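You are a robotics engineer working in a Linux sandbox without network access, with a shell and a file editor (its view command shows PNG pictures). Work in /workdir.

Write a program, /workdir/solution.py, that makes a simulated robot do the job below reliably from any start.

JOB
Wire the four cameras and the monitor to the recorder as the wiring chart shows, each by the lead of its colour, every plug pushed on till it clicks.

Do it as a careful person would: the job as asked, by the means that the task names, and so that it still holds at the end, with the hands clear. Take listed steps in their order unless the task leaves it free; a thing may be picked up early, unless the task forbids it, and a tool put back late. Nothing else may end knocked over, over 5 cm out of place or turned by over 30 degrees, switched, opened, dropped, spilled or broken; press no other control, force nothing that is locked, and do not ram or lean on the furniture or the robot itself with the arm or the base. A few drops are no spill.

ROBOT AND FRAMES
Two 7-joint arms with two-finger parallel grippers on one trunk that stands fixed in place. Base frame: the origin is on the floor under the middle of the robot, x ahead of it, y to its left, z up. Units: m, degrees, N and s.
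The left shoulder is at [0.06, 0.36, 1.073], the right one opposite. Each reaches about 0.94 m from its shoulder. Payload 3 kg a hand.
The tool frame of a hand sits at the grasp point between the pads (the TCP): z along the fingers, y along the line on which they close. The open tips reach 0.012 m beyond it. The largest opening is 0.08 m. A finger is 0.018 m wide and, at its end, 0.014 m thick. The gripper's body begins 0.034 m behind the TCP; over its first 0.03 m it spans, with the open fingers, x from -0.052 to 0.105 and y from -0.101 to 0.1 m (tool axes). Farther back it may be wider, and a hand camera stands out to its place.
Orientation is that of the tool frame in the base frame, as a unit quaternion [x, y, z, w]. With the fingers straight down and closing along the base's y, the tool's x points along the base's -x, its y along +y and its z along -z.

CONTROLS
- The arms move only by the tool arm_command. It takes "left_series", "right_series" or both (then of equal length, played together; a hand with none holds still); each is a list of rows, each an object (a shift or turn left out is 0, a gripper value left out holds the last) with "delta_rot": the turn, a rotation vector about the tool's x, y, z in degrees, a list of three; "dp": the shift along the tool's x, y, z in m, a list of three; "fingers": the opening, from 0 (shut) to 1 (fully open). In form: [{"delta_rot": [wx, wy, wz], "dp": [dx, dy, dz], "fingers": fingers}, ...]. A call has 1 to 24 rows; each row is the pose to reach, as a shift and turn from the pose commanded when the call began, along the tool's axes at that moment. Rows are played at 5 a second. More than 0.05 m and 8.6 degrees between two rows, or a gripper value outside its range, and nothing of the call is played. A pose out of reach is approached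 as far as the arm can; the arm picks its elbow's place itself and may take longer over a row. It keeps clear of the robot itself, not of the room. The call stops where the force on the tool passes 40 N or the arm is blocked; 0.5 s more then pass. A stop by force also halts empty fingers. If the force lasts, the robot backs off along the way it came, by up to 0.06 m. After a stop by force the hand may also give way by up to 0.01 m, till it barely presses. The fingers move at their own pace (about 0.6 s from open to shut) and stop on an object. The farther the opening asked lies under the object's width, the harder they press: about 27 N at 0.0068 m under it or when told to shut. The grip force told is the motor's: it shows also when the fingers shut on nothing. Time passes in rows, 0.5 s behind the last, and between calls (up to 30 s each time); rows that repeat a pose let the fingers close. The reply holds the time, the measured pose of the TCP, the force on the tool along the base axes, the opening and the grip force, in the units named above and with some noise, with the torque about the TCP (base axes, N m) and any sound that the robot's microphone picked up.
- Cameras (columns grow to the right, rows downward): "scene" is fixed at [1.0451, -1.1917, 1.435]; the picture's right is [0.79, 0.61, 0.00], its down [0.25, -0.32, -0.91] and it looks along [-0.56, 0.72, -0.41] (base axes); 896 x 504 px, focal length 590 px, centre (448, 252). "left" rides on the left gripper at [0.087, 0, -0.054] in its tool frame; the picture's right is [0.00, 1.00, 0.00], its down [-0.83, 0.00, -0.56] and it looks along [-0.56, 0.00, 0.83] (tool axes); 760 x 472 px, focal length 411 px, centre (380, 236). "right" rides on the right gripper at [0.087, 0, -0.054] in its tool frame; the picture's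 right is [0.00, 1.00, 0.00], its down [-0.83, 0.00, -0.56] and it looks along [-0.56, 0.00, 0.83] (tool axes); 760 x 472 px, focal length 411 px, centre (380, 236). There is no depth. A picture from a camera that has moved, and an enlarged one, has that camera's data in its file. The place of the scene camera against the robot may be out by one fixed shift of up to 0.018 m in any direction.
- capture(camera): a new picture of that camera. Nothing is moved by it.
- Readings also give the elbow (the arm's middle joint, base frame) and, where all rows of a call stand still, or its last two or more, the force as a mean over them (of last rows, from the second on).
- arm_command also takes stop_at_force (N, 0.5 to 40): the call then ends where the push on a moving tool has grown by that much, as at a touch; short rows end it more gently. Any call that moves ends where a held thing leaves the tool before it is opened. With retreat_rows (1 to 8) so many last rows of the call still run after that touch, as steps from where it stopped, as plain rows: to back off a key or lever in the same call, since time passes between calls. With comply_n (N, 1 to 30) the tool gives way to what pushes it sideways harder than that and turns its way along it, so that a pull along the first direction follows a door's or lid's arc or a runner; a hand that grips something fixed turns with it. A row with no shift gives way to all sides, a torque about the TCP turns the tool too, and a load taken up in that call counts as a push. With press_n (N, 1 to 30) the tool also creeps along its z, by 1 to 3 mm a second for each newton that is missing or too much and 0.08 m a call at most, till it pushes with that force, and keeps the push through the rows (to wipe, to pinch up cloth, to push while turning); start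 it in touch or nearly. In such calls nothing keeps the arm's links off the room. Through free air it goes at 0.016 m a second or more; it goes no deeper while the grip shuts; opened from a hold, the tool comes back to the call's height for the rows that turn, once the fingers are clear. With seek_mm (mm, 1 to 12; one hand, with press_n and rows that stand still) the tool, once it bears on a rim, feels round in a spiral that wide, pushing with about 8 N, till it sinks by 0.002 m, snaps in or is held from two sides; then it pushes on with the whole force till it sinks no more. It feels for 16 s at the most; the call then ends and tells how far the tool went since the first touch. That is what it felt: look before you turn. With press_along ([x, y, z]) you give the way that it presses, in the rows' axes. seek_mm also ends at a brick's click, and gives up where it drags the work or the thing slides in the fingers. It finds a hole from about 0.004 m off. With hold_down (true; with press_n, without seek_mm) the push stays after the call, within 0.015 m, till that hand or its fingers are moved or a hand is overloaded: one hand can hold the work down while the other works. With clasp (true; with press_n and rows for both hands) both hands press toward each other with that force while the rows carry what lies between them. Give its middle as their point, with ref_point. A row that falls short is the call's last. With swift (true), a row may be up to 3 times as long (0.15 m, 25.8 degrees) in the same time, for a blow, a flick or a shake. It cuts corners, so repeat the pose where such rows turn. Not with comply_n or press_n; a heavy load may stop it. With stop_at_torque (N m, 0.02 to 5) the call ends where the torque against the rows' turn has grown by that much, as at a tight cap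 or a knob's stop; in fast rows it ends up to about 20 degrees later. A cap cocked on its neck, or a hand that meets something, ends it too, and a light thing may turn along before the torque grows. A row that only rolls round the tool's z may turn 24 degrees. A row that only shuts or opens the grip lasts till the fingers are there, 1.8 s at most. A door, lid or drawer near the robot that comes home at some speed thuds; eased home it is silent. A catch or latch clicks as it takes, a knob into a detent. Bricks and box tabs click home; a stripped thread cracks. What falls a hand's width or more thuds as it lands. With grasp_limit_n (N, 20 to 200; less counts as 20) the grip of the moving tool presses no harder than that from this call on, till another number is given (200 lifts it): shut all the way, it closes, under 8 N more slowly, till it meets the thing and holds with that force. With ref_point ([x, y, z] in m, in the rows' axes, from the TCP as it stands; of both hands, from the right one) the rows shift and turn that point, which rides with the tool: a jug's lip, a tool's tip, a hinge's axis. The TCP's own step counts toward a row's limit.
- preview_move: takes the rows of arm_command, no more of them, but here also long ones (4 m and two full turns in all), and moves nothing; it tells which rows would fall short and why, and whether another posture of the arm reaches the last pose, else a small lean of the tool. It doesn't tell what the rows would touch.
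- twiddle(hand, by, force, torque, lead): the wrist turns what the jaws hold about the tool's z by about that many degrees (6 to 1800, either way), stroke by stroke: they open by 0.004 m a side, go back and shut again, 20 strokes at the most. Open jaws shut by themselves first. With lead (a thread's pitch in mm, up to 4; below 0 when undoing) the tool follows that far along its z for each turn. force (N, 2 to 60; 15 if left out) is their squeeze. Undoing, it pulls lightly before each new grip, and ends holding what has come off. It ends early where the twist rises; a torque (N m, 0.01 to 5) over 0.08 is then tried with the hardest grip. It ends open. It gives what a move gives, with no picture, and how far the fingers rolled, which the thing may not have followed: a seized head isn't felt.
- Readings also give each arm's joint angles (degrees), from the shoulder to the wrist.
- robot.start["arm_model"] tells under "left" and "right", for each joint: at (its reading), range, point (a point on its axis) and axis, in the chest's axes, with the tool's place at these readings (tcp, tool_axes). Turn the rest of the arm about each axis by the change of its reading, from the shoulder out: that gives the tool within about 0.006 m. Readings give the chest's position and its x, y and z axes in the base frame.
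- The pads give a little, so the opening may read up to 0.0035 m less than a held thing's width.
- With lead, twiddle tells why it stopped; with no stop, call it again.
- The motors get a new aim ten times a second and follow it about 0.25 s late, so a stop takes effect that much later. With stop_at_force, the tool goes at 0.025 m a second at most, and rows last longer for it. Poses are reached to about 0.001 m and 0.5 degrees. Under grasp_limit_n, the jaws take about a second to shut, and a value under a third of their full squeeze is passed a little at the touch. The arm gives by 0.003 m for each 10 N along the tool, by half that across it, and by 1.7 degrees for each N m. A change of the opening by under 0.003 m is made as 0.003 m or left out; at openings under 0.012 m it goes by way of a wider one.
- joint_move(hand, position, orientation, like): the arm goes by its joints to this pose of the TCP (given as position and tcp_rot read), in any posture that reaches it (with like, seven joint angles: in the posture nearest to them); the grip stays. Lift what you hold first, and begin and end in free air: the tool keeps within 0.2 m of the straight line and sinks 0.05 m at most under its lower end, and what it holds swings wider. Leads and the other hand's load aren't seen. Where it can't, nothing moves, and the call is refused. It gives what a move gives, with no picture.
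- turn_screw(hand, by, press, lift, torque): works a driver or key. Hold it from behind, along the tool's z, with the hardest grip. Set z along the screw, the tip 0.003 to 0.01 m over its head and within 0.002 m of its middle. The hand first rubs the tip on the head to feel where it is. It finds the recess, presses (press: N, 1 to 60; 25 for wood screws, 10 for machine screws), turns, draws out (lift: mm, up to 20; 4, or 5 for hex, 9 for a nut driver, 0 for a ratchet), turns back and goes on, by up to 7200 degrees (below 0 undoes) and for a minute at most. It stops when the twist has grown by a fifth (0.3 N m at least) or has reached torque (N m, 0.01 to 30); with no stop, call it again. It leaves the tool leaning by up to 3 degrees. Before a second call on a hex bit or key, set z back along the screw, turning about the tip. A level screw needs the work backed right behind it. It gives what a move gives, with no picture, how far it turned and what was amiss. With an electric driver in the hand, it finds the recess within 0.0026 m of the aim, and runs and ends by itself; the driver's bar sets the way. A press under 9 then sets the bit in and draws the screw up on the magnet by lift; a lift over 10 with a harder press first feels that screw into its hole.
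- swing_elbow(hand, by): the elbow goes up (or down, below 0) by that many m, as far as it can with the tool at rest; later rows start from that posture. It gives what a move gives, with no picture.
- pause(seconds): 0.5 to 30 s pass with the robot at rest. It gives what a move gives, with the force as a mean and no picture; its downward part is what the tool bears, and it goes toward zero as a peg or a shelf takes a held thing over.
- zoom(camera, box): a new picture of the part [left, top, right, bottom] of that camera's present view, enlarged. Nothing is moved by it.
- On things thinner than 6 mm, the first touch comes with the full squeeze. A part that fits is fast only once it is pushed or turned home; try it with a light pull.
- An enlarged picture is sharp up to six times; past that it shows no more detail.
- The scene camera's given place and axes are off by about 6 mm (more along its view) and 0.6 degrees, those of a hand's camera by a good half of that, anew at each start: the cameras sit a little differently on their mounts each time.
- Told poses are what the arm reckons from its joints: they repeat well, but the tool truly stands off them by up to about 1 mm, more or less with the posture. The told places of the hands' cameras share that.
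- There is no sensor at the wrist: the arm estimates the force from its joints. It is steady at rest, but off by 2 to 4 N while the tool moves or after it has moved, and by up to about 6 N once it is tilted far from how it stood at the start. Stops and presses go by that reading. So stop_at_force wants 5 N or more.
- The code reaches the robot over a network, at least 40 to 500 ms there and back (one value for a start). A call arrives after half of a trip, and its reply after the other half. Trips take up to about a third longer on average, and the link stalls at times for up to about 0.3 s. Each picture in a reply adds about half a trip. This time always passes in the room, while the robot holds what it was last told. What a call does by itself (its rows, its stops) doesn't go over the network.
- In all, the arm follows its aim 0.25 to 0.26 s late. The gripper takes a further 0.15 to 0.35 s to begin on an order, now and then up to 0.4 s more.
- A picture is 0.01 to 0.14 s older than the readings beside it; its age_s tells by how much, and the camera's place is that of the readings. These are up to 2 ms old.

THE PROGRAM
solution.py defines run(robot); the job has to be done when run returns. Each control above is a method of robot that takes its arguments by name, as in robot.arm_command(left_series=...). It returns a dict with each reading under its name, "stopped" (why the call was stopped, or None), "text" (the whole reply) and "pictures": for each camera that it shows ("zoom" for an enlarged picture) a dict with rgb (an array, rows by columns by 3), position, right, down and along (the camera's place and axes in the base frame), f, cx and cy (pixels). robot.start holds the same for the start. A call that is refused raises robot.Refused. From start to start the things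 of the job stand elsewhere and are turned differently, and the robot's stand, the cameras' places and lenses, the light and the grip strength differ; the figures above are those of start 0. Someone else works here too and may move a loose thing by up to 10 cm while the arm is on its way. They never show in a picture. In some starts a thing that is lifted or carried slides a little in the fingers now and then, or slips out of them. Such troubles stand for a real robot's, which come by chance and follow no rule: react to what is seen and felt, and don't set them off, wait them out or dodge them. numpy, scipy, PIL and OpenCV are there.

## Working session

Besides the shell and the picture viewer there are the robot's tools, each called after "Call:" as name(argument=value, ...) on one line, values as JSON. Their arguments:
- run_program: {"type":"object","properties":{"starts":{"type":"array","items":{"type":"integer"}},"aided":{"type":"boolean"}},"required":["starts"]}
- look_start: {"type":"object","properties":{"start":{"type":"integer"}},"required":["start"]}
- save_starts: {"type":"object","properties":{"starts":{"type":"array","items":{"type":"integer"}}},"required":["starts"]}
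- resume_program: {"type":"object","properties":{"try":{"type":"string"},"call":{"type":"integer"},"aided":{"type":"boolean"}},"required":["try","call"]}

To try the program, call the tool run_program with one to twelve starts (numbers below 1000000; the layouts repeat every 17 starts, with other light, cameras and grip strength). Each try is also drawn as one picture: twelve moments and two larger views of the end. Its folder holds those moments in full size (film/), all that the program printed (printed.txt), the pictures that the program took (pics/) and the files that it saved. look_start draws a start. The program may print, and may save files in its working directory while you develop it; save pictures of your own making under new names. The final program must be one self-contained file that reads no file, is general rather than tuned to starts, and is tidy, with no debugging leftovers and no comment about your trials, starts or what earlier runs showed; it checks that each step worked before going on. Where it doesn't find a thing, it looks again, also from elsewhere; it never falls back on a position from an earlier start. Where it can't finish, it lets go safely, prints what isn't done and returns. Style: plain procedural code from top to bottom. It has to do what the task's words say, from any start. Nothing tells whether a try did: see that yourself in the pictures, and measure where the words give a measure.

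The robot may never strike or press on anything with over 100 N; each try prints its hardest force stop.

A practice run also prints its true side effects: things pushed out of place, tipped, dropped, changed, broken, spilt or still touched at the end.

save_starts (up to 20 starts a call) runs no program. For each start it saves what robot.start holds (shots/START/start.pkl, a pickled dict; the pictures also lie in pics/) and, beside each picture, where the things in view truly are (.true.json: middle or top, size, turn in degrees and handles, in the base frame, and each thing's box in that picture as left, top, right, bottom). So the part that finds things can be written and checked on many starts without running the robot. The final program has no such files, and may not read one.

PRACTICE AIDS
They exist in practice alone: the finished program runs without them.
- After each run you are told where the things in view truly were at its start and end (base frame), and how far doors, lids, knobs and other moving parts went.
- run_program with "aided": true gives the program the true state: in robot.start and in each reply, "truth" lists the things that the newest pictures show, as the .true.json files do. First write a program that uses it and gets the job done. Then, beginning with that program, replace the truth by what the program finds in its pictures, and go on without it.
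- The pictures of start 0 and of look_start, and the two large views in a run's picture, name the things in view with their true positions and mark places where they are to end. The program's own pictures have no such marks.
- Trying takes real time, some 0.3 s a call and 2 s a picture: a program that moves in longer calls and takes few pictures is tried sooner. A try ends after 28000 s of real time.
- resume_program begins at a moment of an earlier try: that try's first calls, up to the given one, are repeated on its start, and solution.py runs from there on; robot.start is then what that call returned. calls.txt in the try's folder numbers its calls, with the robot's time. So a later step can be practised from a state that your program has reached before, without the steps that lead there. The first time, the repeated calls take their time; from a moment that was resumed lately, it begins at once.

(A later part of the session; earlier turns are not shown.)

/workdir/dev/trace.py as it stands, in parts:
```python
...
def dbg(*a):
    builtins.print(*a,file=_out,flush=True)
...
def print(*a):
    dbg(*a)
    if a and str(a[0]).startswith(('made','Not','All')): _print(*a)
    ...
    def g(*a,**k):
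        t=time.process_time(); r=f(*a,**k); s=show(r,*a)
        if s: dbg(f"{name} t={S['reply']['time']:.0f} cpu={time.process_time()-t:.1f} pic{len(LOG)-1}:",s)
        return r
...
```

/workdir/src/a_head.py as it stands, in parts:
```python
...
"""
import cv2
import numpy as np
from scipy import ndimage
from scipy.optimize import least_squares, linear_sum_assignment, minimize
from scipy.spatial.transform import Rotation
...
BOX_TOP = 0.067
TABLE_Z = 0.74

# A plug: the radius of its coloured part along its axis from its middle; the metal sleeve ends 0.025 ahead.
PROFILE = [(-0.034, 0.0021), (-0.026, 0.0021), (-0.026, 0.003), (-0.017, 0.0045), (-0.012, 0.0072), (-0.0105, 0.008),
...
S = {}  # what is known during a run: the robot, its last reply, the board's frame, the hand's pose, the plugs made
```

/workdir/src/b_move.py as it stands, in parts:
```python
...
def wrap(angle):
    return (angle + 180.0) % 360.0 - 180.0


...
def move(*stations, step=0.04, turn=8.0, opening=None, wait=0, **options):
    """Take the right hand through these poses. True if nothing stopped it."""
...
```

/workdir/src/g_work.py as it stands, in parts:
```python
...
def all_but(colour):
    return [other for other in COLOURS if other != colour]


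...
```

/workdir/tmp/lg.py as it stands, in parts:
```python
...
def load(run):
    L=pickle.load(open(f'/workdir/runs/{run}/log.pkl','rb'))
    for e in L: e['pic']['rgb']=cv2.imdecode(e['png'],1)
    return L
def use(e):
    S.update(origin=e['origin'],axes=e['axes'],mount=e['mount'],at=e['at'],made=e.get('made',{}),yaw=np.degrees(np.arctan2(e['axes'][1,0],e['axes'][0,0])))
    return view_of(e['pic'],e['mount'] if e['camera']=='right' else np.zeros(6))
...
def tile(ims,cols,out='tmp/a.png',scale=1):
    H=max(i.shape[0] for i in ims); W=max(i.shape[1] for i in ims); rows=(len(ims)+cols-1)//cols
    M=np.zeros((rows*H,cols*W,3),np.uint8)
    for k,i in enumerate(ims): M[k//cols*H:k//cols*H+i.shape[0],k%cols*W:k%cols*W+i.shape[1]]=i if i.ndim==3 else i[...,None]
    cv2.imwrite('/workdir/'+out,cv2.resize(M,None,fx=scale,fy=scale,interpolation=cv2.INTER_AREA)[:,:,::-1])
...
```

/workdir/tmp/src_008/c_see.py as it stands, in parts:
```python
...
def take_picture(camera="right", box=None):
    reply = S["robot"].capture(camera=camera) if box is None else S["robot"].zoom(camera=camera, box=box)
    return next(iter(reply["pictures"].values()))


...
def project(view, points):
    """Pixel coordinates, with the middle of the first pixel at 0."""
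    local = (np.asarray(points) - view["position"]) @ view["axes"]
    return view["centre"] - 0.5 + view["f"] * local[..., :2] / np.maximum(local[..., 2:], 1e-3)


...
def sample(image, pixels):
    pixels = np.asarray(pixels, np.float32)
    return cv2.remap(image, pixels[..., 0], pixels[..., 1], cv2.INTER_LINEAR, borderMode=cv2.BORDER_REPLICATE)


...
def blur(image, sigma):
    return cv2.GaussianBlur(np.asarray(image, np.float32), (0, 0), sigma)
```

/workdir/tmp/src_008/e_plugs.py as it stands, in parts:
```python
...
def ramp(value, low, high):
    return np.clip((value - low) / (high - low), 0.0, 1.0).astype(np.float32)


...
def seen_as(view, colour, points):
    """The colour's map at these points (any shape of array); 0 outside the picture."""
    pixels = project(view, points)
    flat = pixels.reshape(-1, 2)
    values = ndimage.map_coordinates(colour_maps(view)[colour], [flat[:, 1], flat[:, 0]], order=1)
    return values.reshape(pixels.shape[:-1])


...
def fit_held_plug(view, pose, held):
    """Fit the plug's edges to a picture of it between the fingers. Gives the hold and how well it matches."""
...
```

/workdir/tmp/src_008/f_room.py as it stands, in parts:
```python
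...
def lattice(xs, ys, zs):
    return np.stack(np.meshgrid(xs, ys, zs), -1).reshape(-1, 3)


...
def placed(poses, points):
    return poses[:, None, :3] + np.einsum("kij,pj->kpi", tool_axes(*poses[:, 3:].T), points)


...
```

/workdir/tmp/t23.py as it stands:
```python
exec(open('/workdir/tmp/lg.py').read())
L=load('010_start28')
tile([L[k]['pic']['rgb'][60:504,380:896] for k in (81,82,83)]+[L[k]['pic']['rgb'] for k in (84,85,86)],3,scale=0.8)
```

View /workdir/tmp/a.png

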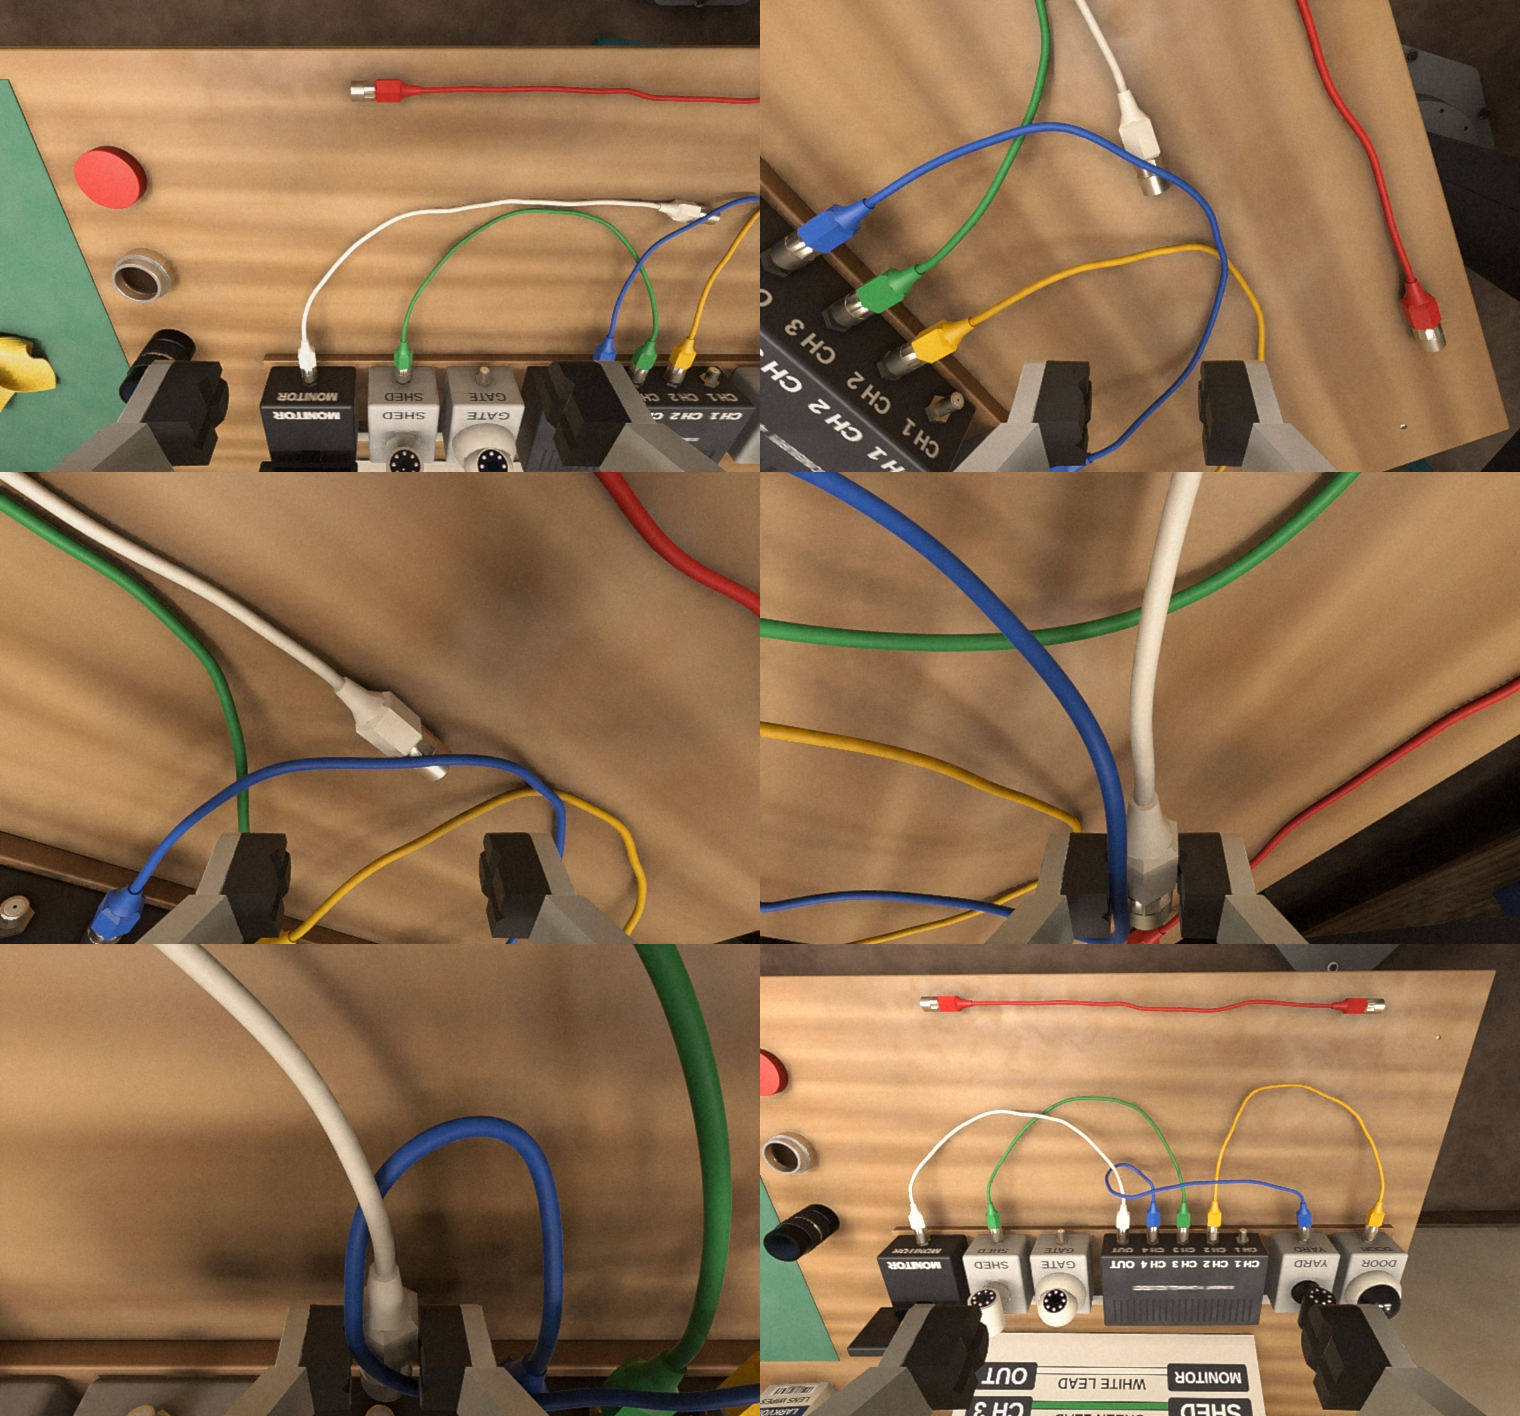

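```bash
cd /workdir && python - <<'E'
exec(open('tmp/lg.py').read())
L=load('012_start28'); M=load('012_start24')
tile([L[9]['pic']['rgb'],L[10]['pic']['rgb'],M[9]['pic']['rgb'],M[10]['pic']['rgb']],2)
E
```

```text
(no output)
```

View /workdir/tmp/a.png

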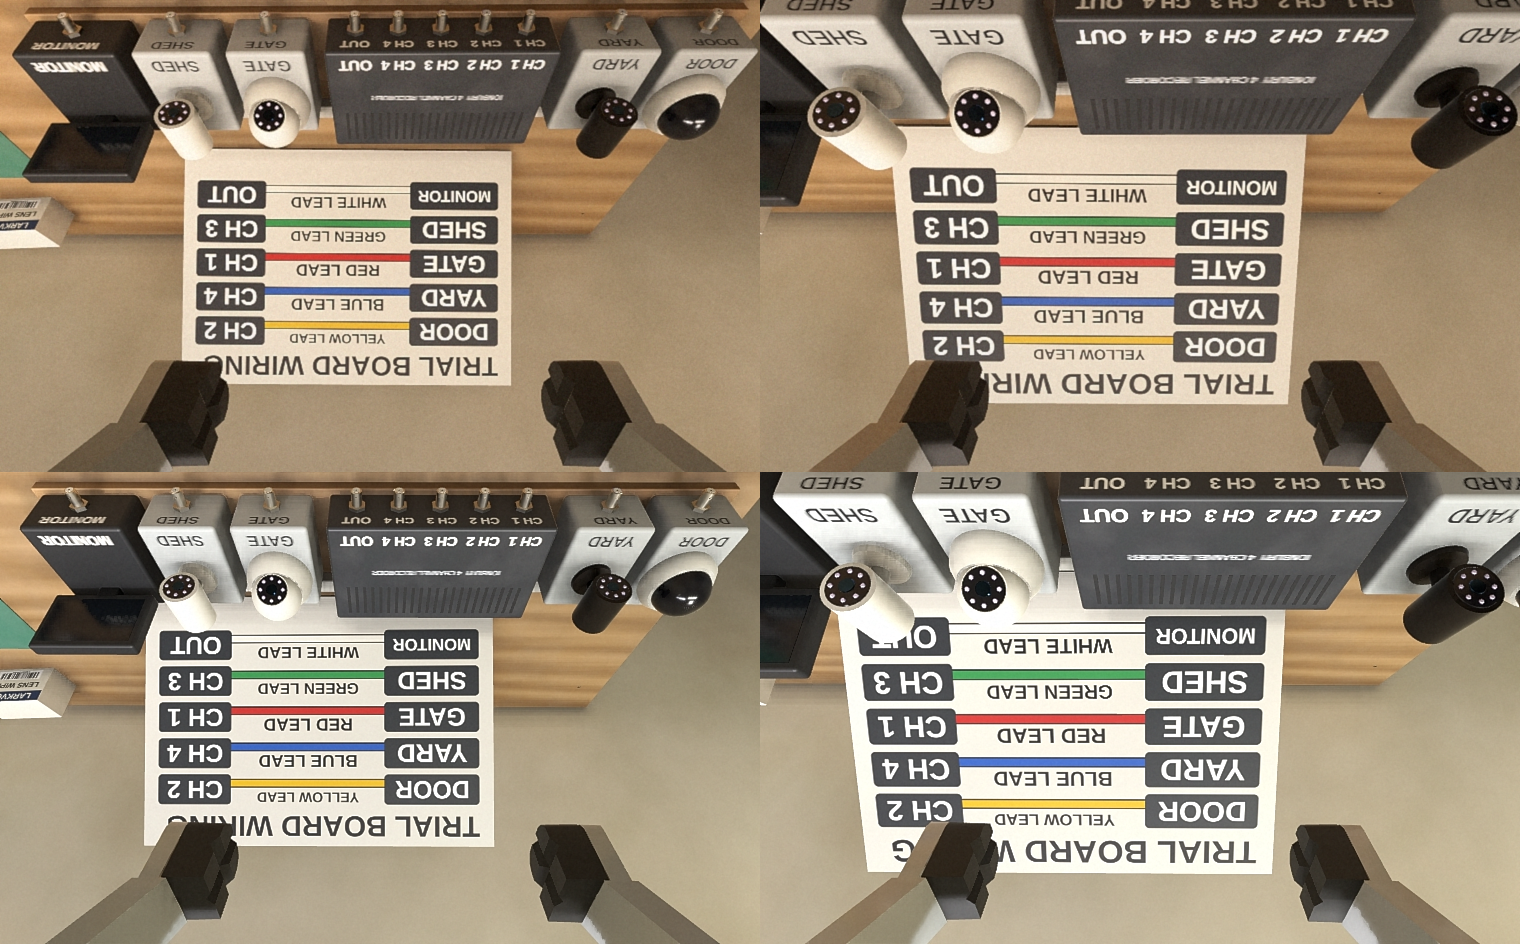

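```bash
cd /workdir && sed -n 1,14p tmp/lay.py | cut -c1-250; python - <<'E'
import json,glob,numpy as np
from scipy.spatial.transform import Rotation
for s in range(17):
    T=json.load(open(glob.glob(f'shots/{s}/pics/*scene*.true.json')[0]))
    T=T if isinstance(T,list) else T.get('things',T)
    d={t['name']:t for t in T}
    if s==0: print(list(d)); print(d.get('wiring chart'))
    c=d.get('wiring chart'); print(s,c and (c['centre'],c.get('turn')))
E
```

```text
import json,numpy as np,cv2
org={3:(0.385,0.532),12:(0.385,0.532),6:(0.335,0.582),14:(0.335,0.582)}
U=np.array([1,-1,0])/2**.5; N=np.array([1,1,0])/2**.5
LAY={}
for s in range(17):
    o=org.get(s,(0.435,0.532)); T={}
    for k in ('scene','left','right'):
        for t in json.load(open(f'/workdir/shots/{s}/pics/000_{k}.true.json'))['things']:
            if t['name'].endswith('plug'):
                p=np.array([t['centre']@U-o[0],t['centre']@N-o[1]]) if 0 else np.array([np.dot(t['centre'],U)-o[0],np.dot(t['centre'],N)-o[1]])
                L=T.setdefault(t['name'].split()[0],[])
                if all(np.linalg.norm(p-q)>0.01 for q in L): L.append(p)
    LAY[s]={c:sorted(v,key=lambda p:p[0]) for c,v in T.items()}
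if __name__=='__main__':
['yellow patch lead', 'yellow patch plug', 'blue patch lead', 'blue patch plug', 'red patch lead', 'red patch plug', 'green patch lead', 'green patch plug', 'white patch lead', 'white patch plug', 'wiring chart']
{'name': 'wiring chart', 'centre': [0.918, 0.224, 0.873], 'size': [0.42, 0.193, 0.265], 'yaw': -52.0, 'tilt': 0, 'foot_top_z': [0.74, 1.005], 'box': [692, 176, 890, 364]}
0 ([0.918, 0.224, 0.873], None)
1 ([0.854, 0.254, 0.873], None)
2 ([0.868, 0.272, 0.873], None)
3 None
4 ([0.844, 0.277, 0.873], None)
5 ([0.884, 0.266, 0.873], None)
6 None
7 ([0.948, 0.153, 0.873], None)
8 None
9 ([0.956, 0.183, 0.873], None)
10 None
11 ([0.959, 0.207, 0.873], None)
12 ([0.926, 0.238, 0.873], None)
13 ([0.882, 0.226, 0.873], None)
14 None
15 ([0.917, 0.232, 0.873], None)
16 None
```

```bash
cd /workdir && python - <<'E'
import json,glob,numpy as np
org={3:(0.385,0.532),12:(0.385,0.532),6:(0.335,0.582),14:(0.335,0.582)}
U=np.array([1,-1,0])/2**.5; N=np.array([1,1,0])/2**.5
for s in range(17):
    o=org.get(s,(0.435,0.532))
    for k in ('scene','left','right'):
        c=[t for t in json.load(open(f'shots/{s}/pics/000_{k}.true.json'))['things'] if t['name']=='wiring chart']
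        if c: c=c[0]; print(s,round(np.dot(c['centre'],U)-o[0],3),round(np.dot(c['centre'],N)-o[1],3),c['yaw']+45); break
E
cat > src/e_chart.py <<'E'
# ---------------------------------------------------------------------------------------------------------- the chart

def find_stripes(rgb):
    """The left and right end of each coloured stripe in an upright picture of the chart, by colour."""
    hue, saturation, value = np.moveaxis(cv2.cvtColor(blur(rgb, 0.7) / 255, cv2.COLOR_RGB2HSV), -1, 0)
    stripes = {}
    for colour, middle, width, least in (("red", 0, 18, 0.55), ("yellow", 46, 12, 0.52), ("green", 125, 45, 0.3),
                                         ("blue", 225, 30, 0.35)):
        labels, _ = ndimage.label((np.abs(wrap(hue - middle)) < width) & (saturation > least) & (value > 0.25))
        longest = 60
        for index, box in enumerate(ndimage.find_objects(labels), 1):
            y, x = np.nonzero(labels[box] == index)
            if np.ptp(x) > longest and len(x) < 0.1 * np.ptp(x) ** 2:
                line, ends = np.polyfit(x, y, 1), np.array([x.min(), x.max()])
                if abs(line[0]) < 0.5 and np.std(y - np.polyval(line, x)) < 0.025 * np.ptp(x):
                    longest = np.ptp(x)
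                    stripes[colour] = np.c_[ends + box[1].start, np.polyval(line, ends) + box[0].start]
    return stripes


def word_shape(ink):
    """A word as a whole and its last letter, each brought to one size, as one vector of length 1."""
    rows, columns = np.nonzero(ink > 0.5)
    word = ink[rows.min():rows.max() + 1, columns.min():columns.max() + 1].astype(np.float32)
    parts = [blur(cv2.resize(part, size, interpolation=cv2.INTER_AREA), 1.5).ravel()
             for part, size in ((word, (80, 20)), (word[:, -int(0.8 * len(word)):], (20, 20)))]
    return np.concatenate([(part - part.mean()) / (np.std(part) * np.sqrt(2 * len(part)) + 1e-6) for part in parts])


def read_labels(labels, names):
    """Which of these names each label (light on dark) shows, or None if that is not clear."""
    samples = [word_shape(cv2.putText(np.zeros((120, 600), np.uint8), name, (20, 90), cv2.FONT_HERSHEY_SIMPLEX, 3.0,
                                      255, 11) / 255) for name in names]
    shapes = []
    for label in labels:
        ink = ramp(label, *np.percentile(label, [10, 95]))
        pieces, _ = ndimage.label(ink > 0.5)
        ink[np.isin(pieces, np.r_[0, pieces[0], pieces[-1], pieces[:, 0], pieces[:, -1]])] = 0.0
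        if (ink > 0.5).sum() < 100:
            return None
        shapes.append(word_shape(ink))
    alike = np.array(shapes) @ np.array(samples).T
    S.setdefault("alike", []).append(alike)
    order = alike.argmax(1)
    return [names[k] for k in order] if len(set(order)) == len(names) and alike.max(1).min() > 0.4 else None


def chart_in(picture):
    """For each colour the two sockets that this picture of the chart joins by it, or None."""
    rgb = picture["rgb"][::-1, ::-1].copy()
    stripes = find_stripes(rgb)
    if len(stripes) < 4:
        return None
    levels = np.array([ends[:, 1].mean() for ends in stripes.values()])
    rows = np.round((levels - levels.min()) / max(np.diff(np.sort(levels)).min(), 1.0)).astype(int)
    if rows.max() > 4 or len(set(rows)) < 4:
        return None
    sheet = np.array([[side, row] for row in rows for side in (0.0, 1.0)])
    warp = cv2.findHomography(sheet, np.vstack(list(stripes.values())))[0]
    grey = rgb.astype(np.float32).mean(2)

    def label(row, left, right):
        spots = np.dstack(np.meshgrid(np.arange(left, right, 0.003), row + np.arange(-0.32, 0.6, 0.012)))
        return sample(grey, cv2.perspectiveTransform(spots, warp))

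    spare = [row for row in range(rows.max() - 4, 5) if row not in rows]
    rows = np.r_[rows, min(spare, key=lambda row: np.median(label(row, -0.6, 0.0)) + np.median(label(row, 1.0, 1.48)))]
    S["labels"] = [label(row, *ends) for row in rows for ends in ((-0.62, 0.0), (1.0, 1.49))]
    devices = read_labels([label(row, -0.62, 0.0) for row in rows], ["DOOR", "YARD", "GATE", "SHED", "MONITOR"])
    inputs = read_labels([label(row, 1.0, 1.49) for row in rows], ["CH 1", "CH 2", "CH 3", "CH 4", "OUT"])
    return dict(zip(list(stripes) + ["white"], zip(devices, inputs))) if devices and inputs else None


def read_chart():
    """Look at the chart behind the board, from other places too if need be."""
    for u, n, h, tilt in ((0.05, -0.08, 0.40, 20.0), (0.05, -0.04, 0.44, 12.0), (0.14, -0.08, 0.40, 20.0),
                          (-0.04, -0.08, 0.40, 20.0), (0.05, -0.06, 0.33, 28.0)):
        move(np.array([u, n, h, 90.0, tilt, 0.0]), opening=0.08, wait=1)
        chart = chart_in(take_picture())
        if chart:
            return chart
    return None


E
cat > tmp/tc.py <<'E'
exec(open('/workdir/tmp/lg.py').read())
np.set_printoptions(precision=2,suppress=True,linewidth=200)
ims=[]
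for r in sys.argv[1:]:
    L=load(r)
    for k,e in enumerate(L):
        if e['tag'].startswith(('run/run','read_chart')):
            S['alike']=[]; S['labels']=[]
            c=chart_in(e['pic']); print(r,k,c and ' '.join(f'{a[0]}:{b[0]}-{b[1]}' for a,b in c.items()),[(np.round(a.max(1).min(),2),np.round((np.sort(a,1)[:,-1]-np.sort(a,1)[:,-2]).min(),2)) for a in S['alike']])
            ims+=[np.clip(l,0,255).astype(np.uint8) for l in S['labels']]
tile(ims,10,scale=0.7)
E
python tmp/tc.py 012_start24 012_start28
```

```text
0 0.056 0.276 -7.0
1 -0.011 0.251 2.0
2 -0.014 0.274 7.0
4 -0.034 0.261 -1.0
5 0.002 0.281 -6.0
7 0.127 0.247 1.0
9 0.112 0.273 5.0
11 0.097 0.292 -1.0
12 0.101 0.291 0.0
13 0.029 0.251 1.0
15 0.049 0.28 -2.0
012_start24 9 None []
012_start24 10 None []
012_start28 9 None []
012_start28 10 None []
```

View /workdir/tmp/a.png

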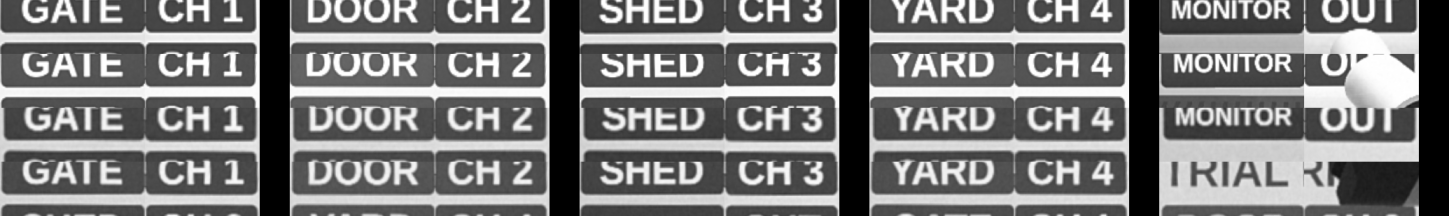

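```bash
cd /workdir && python - <<'E'
p='src/e_chart.py'; s=open(p).read()
s=s.replace("np.arange(-0.32, 0.6, 0.012)","np.arange(-0.6, 0.26, 0.012)")
s=s.replace("np.median(label(row, -0.6, 0.0)) + np.median(label(row, 1.0, 1.48)))]","max(np.median(label(row, *ends)) for ends in LABELS))]")
s=s.replace("((-0.62, 0.0), (1.0, 1.49))","LABELS").replace("label(row, -0.62, 0.0)","label(row, *LABELS[0])").replace("label(row, 1.0, 1.49)","label(row, *LABELS[1])")
open(p,'w').write(s)
p='src/a_head.py'; s=open(p).read()
s=s.replace("TABLE_Z = 0.74\n","TABLE_Z = 0.74\nLABELS = ((-0.6, 0.0), (1.0, 1.48))  # the two labels of a row of the chart, in lengths of the stripe between them\n")
open(p,'w').write(s)
E
python tmp/tc.py 012_start24 012_start28
```

```text
012_start24 9 None [(np.float64(0.73), np.float64(0.31)), (np.float64(0.48), np.float64(0.08))]
012_start24 10 None [(np.float64(0.75), np.float64(0.3)), (np.float64(0.13), np.float64(0.07))]
012_start28 9 None [(np.float64(0.77), np.float64(0.31)), (np.float64(0.5), np.float64(0.09))]
012_start28 10 None [(np.float64(0.77), np.float64(0.29)), (np.float64(0.49), np.float64(0.08))]
```

View /workdir/tmp/a.png

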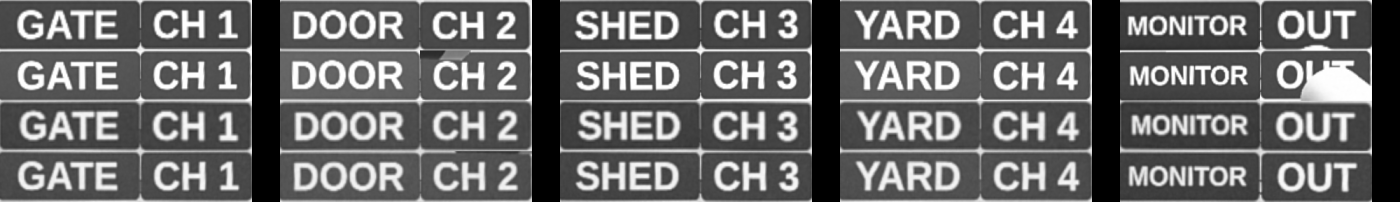

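```bash
cd /workdir && python - <<'E'
exec(open('/workdir/tmp/lg.py').read())
np.set_printoptions(precision=2,suppress=True,linewidth=200)
L=load('012_start28'); S['alike']=[]; chart_in(L[9]['pic']); print(S['alike'][1]); print(cv2.__version__)
ims=[]
for f,t in ((cv2.FONT_HERSHEY_SIMPLEX,11),(cv2.FONT_HERSHEY_DUPLEX,9),(cv2.FONT_HERSHEY_COMPLEX,9)):
    ims.append(cv2.putText(np.zeros((120,1300),np.uint8),"CH 1 CH 2 3 4 OUT GATE",(20,90),f,3.0,255,t))
tile(ims,1,scale=0.5)
E
```

```text
[[ 0.13  0.5   0.38  0.35  0.33]
 [ 0.32  0.71  0.43  0.1   0.26]
 [ 0.5   0.51  0.6   0.18  0.16]
 [ 0.29  0.15  0.3   0.67  0.09]
 [-0.14  0.26  0.19  0.29  0.95]]
4.12.0
```

View /workdir/tmp/a.png

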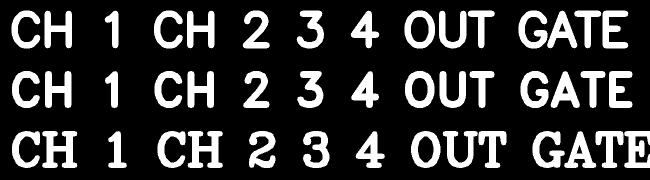

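```bash
cd /workdir && python - <<'E'
p='src/e_chart.py'; s=open(p).read()
a=s.index("def word_shape"); b=s.index("def chart_in")
s=s[:a]+'''def word_shape(ink):
    """A word without its gaps and its last letter, each brought to one size, as one vector of length 1."""
    word = ink[(ink > 0.5).any(1)].astype(np.float32)
    letters, count = ndimage.label((word > 0.5).any(0))
    parts = [blur(cv2.resize(word[:, columns], size, interpolation=cv2.INTER_AREA), 1.5).ravel()
             for columns, size in ((letters > 0, (80, 20)), (letters == count, (20, 20)))]
    return np.concatenate([(part - part.mean()) / (np.std(part) * np.sqrt(2 * len(part)) + 1e-6) for part in parts])


def read_labels(labels, names):
    """Which of these names each label (light on dark) shows, or None if that is not clear."""
    samples = [[word_shape(cv2.putText(np.zeros((120, 600), np.uint8), name, (20, 90), font, 3.0, 255, 10) / 255)
                for name in names] for font in (cv2.FONT_HERSHEY_DUPLEX, cv2.FONT_HERSHEY_COMPLEX)]
    shapes = []
    for label in labels:
        ink = ramp(label, *np.percentile(label, [10, 95]))
        pieces, _ = ndimage.label(ink > 0.5)
        ink[np.isin(pieces, np.r_[0, pieces[0], pieces[-1], pieces[:, 0], pieces[:, -1]])] = 0.0
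        if (ink > 0.5).sum() < 100:
            return None
        shapes.append(word_shape(ink))
    alike = (np.array(samples) @ np.array(shapes).T).max(0).T
    S.setdefault("alike", []).append(alike)
    orders = sorted(permutations(range(len(names))), key=lambda order: -alike[:, order].trace())
    clear = alike[:, orders[0]].trace() - alike[:, orders[1]].trace() > 0.2
    return [names[k] for k in orders[0]] if clear else None


'''+s[b:]
open(p,'w').write(s)
p='src/a_head.py'; s=open(p).read()
s=s.replace("import cv2\n","from itertools import permutations\n\nimport cv2\n").replace("least_squares, linear_sum_assignment, minimize","least_squares, minimize")
open(p,'w').write(s)
E
cat > tmp/tc.py <<'E'
exec(open('/workdir/tmp/lg.py').read())
np.set_printoptions(precision=2,suppress=True,linewidth=200)
ims=[]
def mar(a):
    t=sorted([a[:,o].trace() for o in permutations(range(5))]); return f'{t[-1]/5:.2f}/{t[-1]-t[-2]:.2f}'
for r in sys.argv[1:]:
    L=load(r)
    for k,e in enumerate(L):
        if e['tag'].startswith(('run/run','read_chart')):
          for deg in (0,1):
            S['alike']=[]; S['labels']=[]
            p=dict(e['pic'])
            if deg: p['rgb']=np.clip(blur(p['rgb'],1.0)*[1.1,1,0.85]*0.75+np.random.randn(*p['rgb'].shape)*5,0,255).astype(np.uint8)
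            c=chart_in(p); print(r,k,c and ' '.join(f'{a[0]}:{b[0]}-{b[1]}' for a,b in c.items()),[mar(a) for a in S['alike']])
            ims+=[np.clip(l,0,255).astype(np.uint8) for l in S['labels']]
tile(ims,10,scale=0.7)
E
python tmp/tc.py 012_start24 012_start28
```

```text
012_start24 9 r:GATE-CH 1 y:DOOR-CH 2 g:SHED-CH 3 b:YARD-CH 4 w:MONITOR-OUT ['0.92/0.64', '0.87/0.46']
012_start24 9 r:GATE-CH 1 y:DOOR-CH 2 g:SHED-CH 3 b:YARD-CH 4 w:MONITOR-OUT ['0.81/0.58', '0.88/0.47']
012_start24 10 None ['0.92/0.58', '0.67/0.19']
012_start24 10 None ['0.91/0.57', '0.65/0.10']
012_start28 9 r:GATE-CH 1 y:DOOR-CH 2 g:SHED-CH 3 b:YARD-CH 4 w:MONITOR-OUT ['0.94/0.61', '0.87/0.48']
012_start28 9 r:GATE-CH 1 y:DOOR-CH 2 g:SHED-CH 3 b:YARD-CH 4 w:MONITOR-OUT ['0.73/0.47', '0.76/0.52']
012_start28 10 r:GATE-CH 1 y:DOOR-CH 2 g:SHED-CH 3 b:YARD-CH 4 w:MONITOR-OUT ['0.93/0.56', '0.87/0.48']
012_start28 10 r:GATE-CH 1 y:DOOR-CH 2 g:SHED-CH 3 b:YARD-CH 4 w:MONITOR-OUT ['0.57/0.31', '0.86/0.49']
```

```bash
cd /workdir && python - <<'E'
exec(open('/workdir/tmp/lg.py').read())
ims=[]
for r in ('009_start24','010_start23','010_start28','012_start24','012_start28'):
    L=load(r)
    for k,e in enumerate(L):
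        if e['tag'].startswith('grasp/do_step') or e['tag'].startswith('grasp/run'):
            im=e['pic']['rgb'][290:,265:505].copy(); cv2.putText(im,f"{r[:3]}/{r[-2:]} {k}",(2,12),0,0.45,(255,0,255),1); ims.append(im)
print(len(ims)); tile(ims,9,scale=0.72)
E
```

```text
50
```

View /workdir/tmp/a.png

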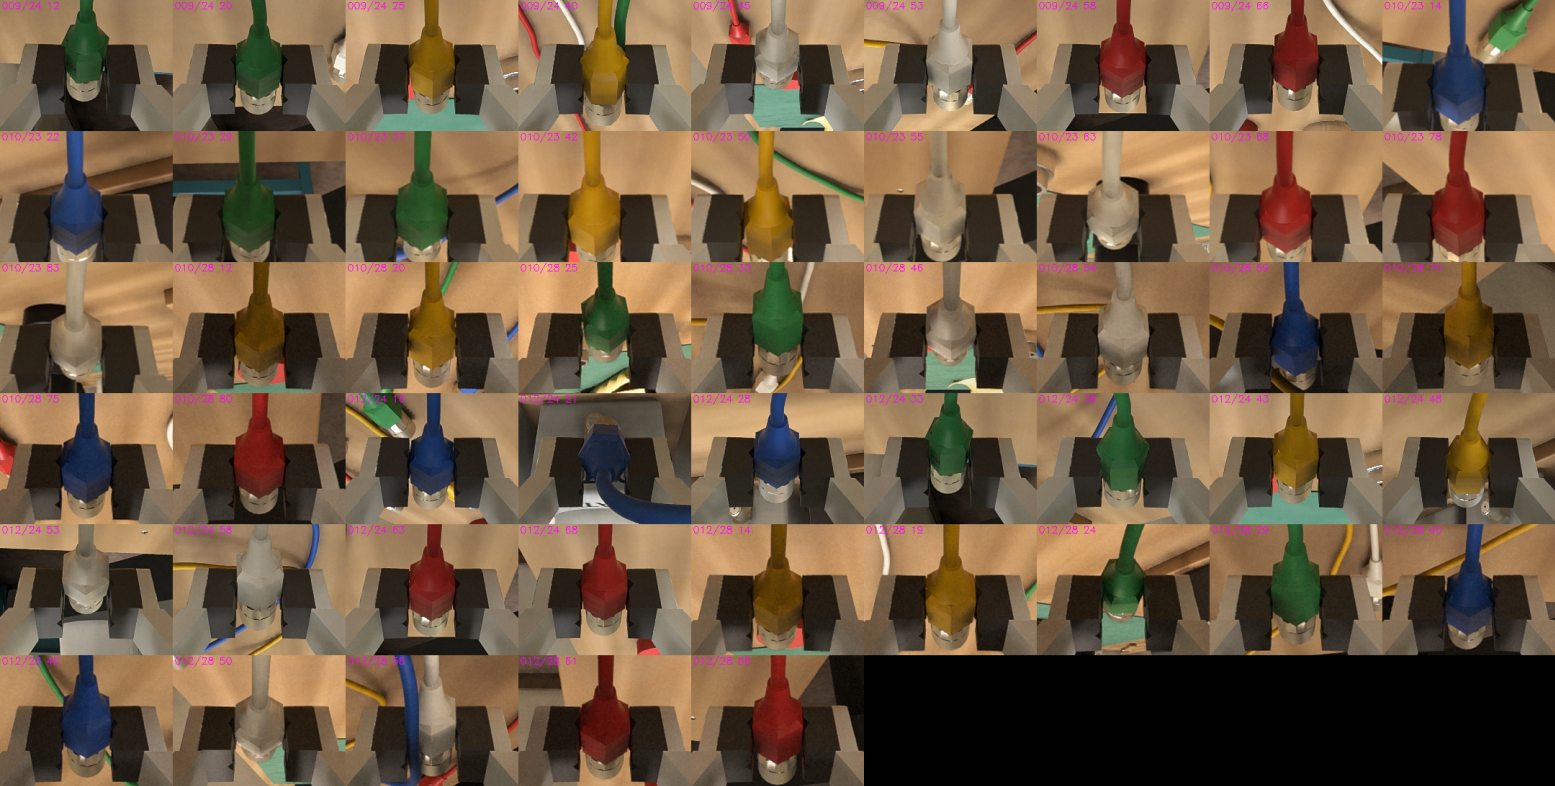

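```bash
cd /workdir && python - <<'E'
exec(open('/workdir/tmp/lg.py').read())
L=load('012_start24')
tile([L[k]['pic']['rgb'] for k in (17,18,19,20)],2,scale=0.8)
for k in (18,19,20):
    for a,b,s in L[k].get('fits',[]):
        if b['colour']=='blue': print(k,b['centre'].round(3),round(b['heading']),round(b['pitch']),round(a['score'],2),round(b['match'],2))
E
```

```text
18 [ 0.146 -0.012  0.008] 44 0 0.99 0.88
19 [ 0.146 -0.012  0.008] 44 0 1.0 0.9
20 [ 0.146 -0.012  0.008] 43 0 1.0 0.89
```

View /workdir/tmp/a.png

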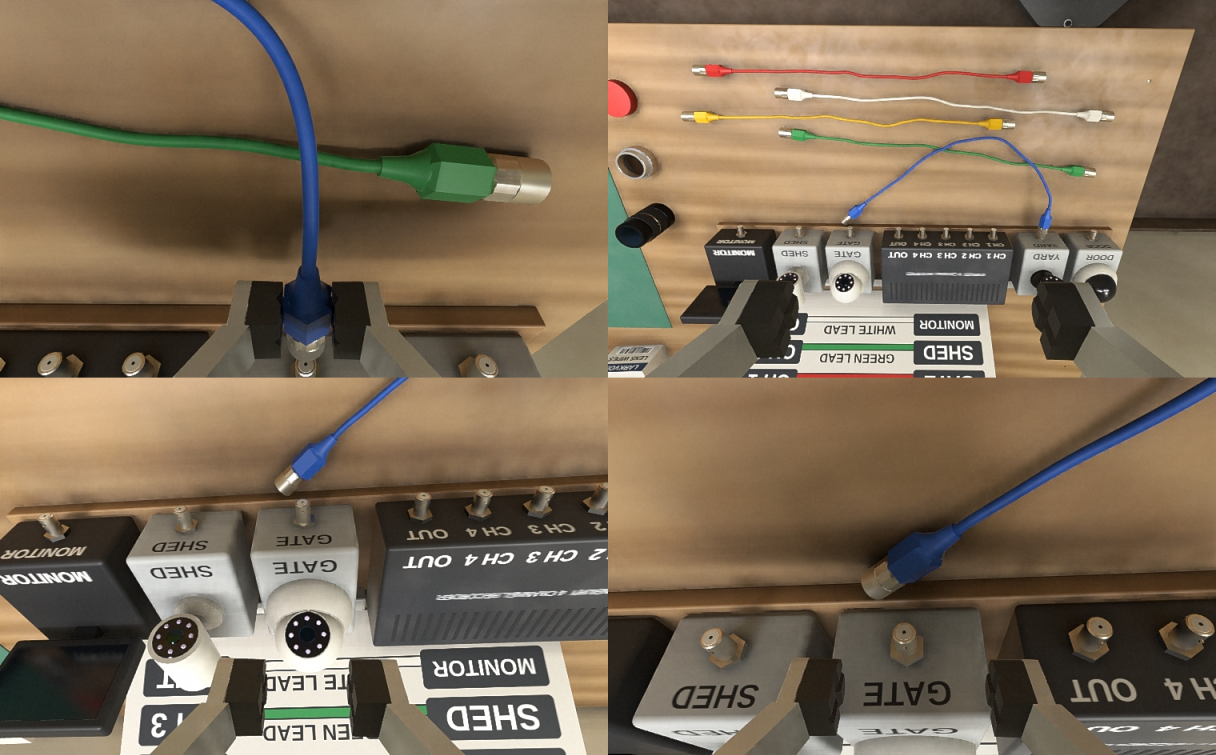

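```bash
cd /workdir && cat > tmp/t21.py <<'E'
exec(open('/workdir/tmp/lg.py').read())
ims=[]
for r in ('009_start24','010_start23','010_start28','012_start24','012_start28'):
    L=load(r); out=[]
    for k,e in enumerate(L):
        if e['tag'].startswith('grasp/do_step') or e['tag'].startswith('grasp/run'):
            col=L[k-1]['fits'][-1][1]['colour']
            v=use(e); pose=e['at']
            def spots(x,y,z): return placed(pose[None],lattice(x,y,z))[0]
            front=spots([0.009],np.r_[-0.017:0.0171:0.001],np.r_[-0.004:0.0081:0.001])
            sleeve=spots(np.r_[-0.022:-0.008:0.001],np.r_[-0.016:-0.009:0.001,0.01:0.0161:0.001],[0.0])
            boot=spots(np.r_[0.016:0.025:0.001],np.r_[-0.004:0.0041:0.001],[0.008])
            f=max((seen_as(v,c,front).mean(),c) for c in all_but(col)); g=max((seen_as(v,c,sleeve).mean(),c) for c in all_but(col))
            b=seen_as(v,col,boot).mean()
            out.append(f"{k}{col[0]} {f[0]:.2f}{f[1][0]} {g[0]:.2f}{g[1][0]} {b:.2f}")
            if r[:3]=='012':
                im=e['pic']['rgb'].copy()
                for P,c in ((front,(255,0,255)),(sleeve,(0,255,255)),(boot,(255,255,255))):
                    for p in project(v,P): cv2.circle(im,(int(p[0]),int(p[1])),0,c,-1)
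                ims.append(im[290:,265:505])
    print(r,' | '.join(out))
tile(ims,7,scale=0.9)
E
python tmp/t21.py
```

```text
009_start24 12g 0.00w 0.00y 0.84 | 20g 0.00y 0.00y 0.56 | 25y 0.00r 0.42w 0.37 | 40y 0.00w 0.03r 0.59 | 45w 0.01r 0.05g 0.07 | 53w 0.00y 0.00y 0.44 | 58r 0.00y 0.00y 0.61 | 66r 0.00y 0.00y 0.74
010_start23 14b 0.00y 0.00y 0.55 | 22b 0.00y 0.00y 0.55 | 29g 0.00y 0.00y 0.58 | 37g 0.00b 0.02b 0.57 | 42y 0.00r 0.00w 0.62 | 50y 0.00r 0.00w 0.52 | 55w 0.00y 0.00y 0.00 | 63w 0.00g 0.00y 0.36 | 68r 0.00y 0.00y 0.59 | 78r 0.00y 0.00y 0.62 | 83w 0.00g 0.00y 0.35
010_start28 12y 0.00r 0.16w 0.04 | 20y 0.00w 0.09b 0.40 | 25g 0.00w 0.26w 0.37 | 33g 0.02w 0.00w 0.88 | 46w 0.00r 0.00y 0.00 | 54w 0.00y 0.01y 0.18 | 59b 0.01w 0.01y 0.42 | 70y 0.00r 0.00w 0.60 | 75b 0.00y 0.02w 0.54 | 80r 0.01w 0.00y 0.66
012_start24 16b 0.00w 0.05w 0.47 | 21b 0.00w 0.15w 0.00 | 28b 0.00y 0.01w 0.63 | 33g 0.00y 0.00y 0.79 | 38g 0.01w 0.00y 0.61 | 43y 0.00r 0.36w 0.39 | 48y 0.02w 0.00w 0.51 | 53w 0.00y 0.00g 0.00 | 58w 0.00b 0.08b 0.15 | 63r 0.00w 0.00y 0.62 | 68r 0.00y 0.00y 0.63
012_start28 14y 0.00r 0.21w 0.02 | 19y 0.00r 0.01w 0.32 | 24g 0.02w 0.15w 0.50 | 29g 0.01w 0.03y 0.73 | 40b 0.00y 0.00y 0.43 | 45b 0.00w 0.02g 0.69 | 50w 0.00g 0.02g 0.07 | 56w 0.12b 0.05b 0.58 | 61r 0.00y 0.00w 0.58 | 66r 0.00y 0.00y 0.68
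```

View /workdir/tmp/a.png

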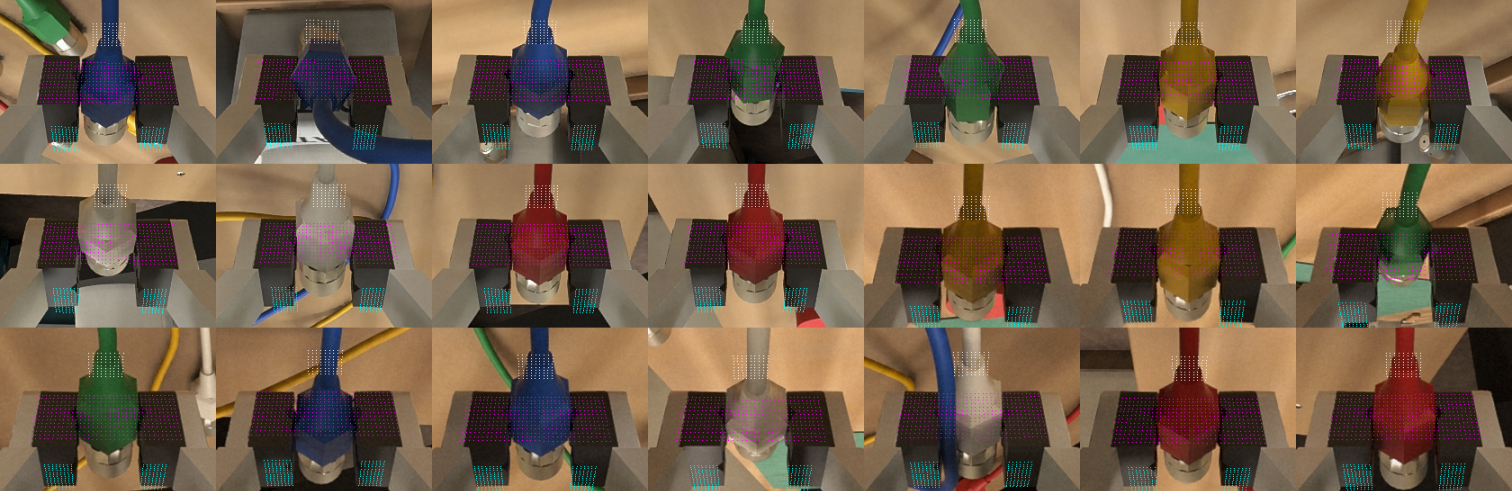

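```bash
cd /workdir && cat > tmp/t22.py <<'E'
exec(open('/workdir/tmp/lg.py').read())
import time,re
for r in ('009_start24','010_start23','010_start28','012_start24','012_start28'):
    L=load(r); out=[]
    H={int(m[1]):np.array(m[2].split(),float) for m in re.finditer(r'^grasp t=.*pic(\d+): \[(.*)\]',open(f'runs/{r}/dbg.txt').read(),re.M)}
    for k,e in enumerate(L):
        if e['tag'].startswith('grasp/do_step') or e['tag'].startswith('grasp/run'):
            col=L[k-1]['fits'][-1][1]['colour']
            v=use(e); t=time.time(); h,m=fit_held_plug(v,e['at'],H[k-1])
            out.append(f"{k}{col[0]} {m:.2f} {h[3]-H[k-1][3]:.0f}")
    print(r,' | '.join(out),round(time.time()-t,1))
E
python tmp/t22.py; grep -h see_held runs/0{07,08,09,10}*/dbg.txt | grep -o ' m0\.[0-9]*' | sort | head -8 | tr '\n' ' '
```

```text
009_start24 12g 0.55 0 | 20g 0.69 0 | 25y 0.64 0 | 40y 0.69 0 | 45w 0.50 0 | 53w 0.50 0 | 58r 0.68 0 | 66r 0.63 1 1.2
010_start23 14b 0.56 0 | 22b 0.63 0 | 29g 0.41 16 | 37g 0.43 17 | 42y 0.58 1 | 50y 0.49 -1 | 55w 0.42 0 | 63w 0.58 0 | 68r 0.63 1 | 78r 0.60 -3 | 83w 0.57 0 0.9
010_start28 12y 0.65 1 | 20y 0.60 1 | 25g 0.55 0 | 33g 0.60 1 | 46w 0.57 0 | 54w 0.53 1 | 59b 0.53 -2 | 70y 0.65 -2 | 75b 0.67 0 | 80r 0.68 0 0.9
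012_start24 16b 0.61 0 | 21b 0.32 13 | 28b 0.73 1 | 33g 0.57 0 | 38g 0.59 3 | 43y 0.72 1 | 48y 0.62 8 | 53w 0.56 0 | 58w 0.33 0 | 63r 0.66 -1 | 68r 0.69 0 1.1
012_start28 14y 0.67 1 | 19y 0.68 1 | 24g 0.52 1 | 29g 0.57 1 | 40b 0.64 0 | 45b 0.63 1 | 50w 0.57 0 | 56w 0.47 2 | 61r 0.71 1 | 66r 0.68 -4 0.9
 m0.06  m0.44  m0.47  m0.47  m0.50  m0.51  m0.51  m0.52 
```

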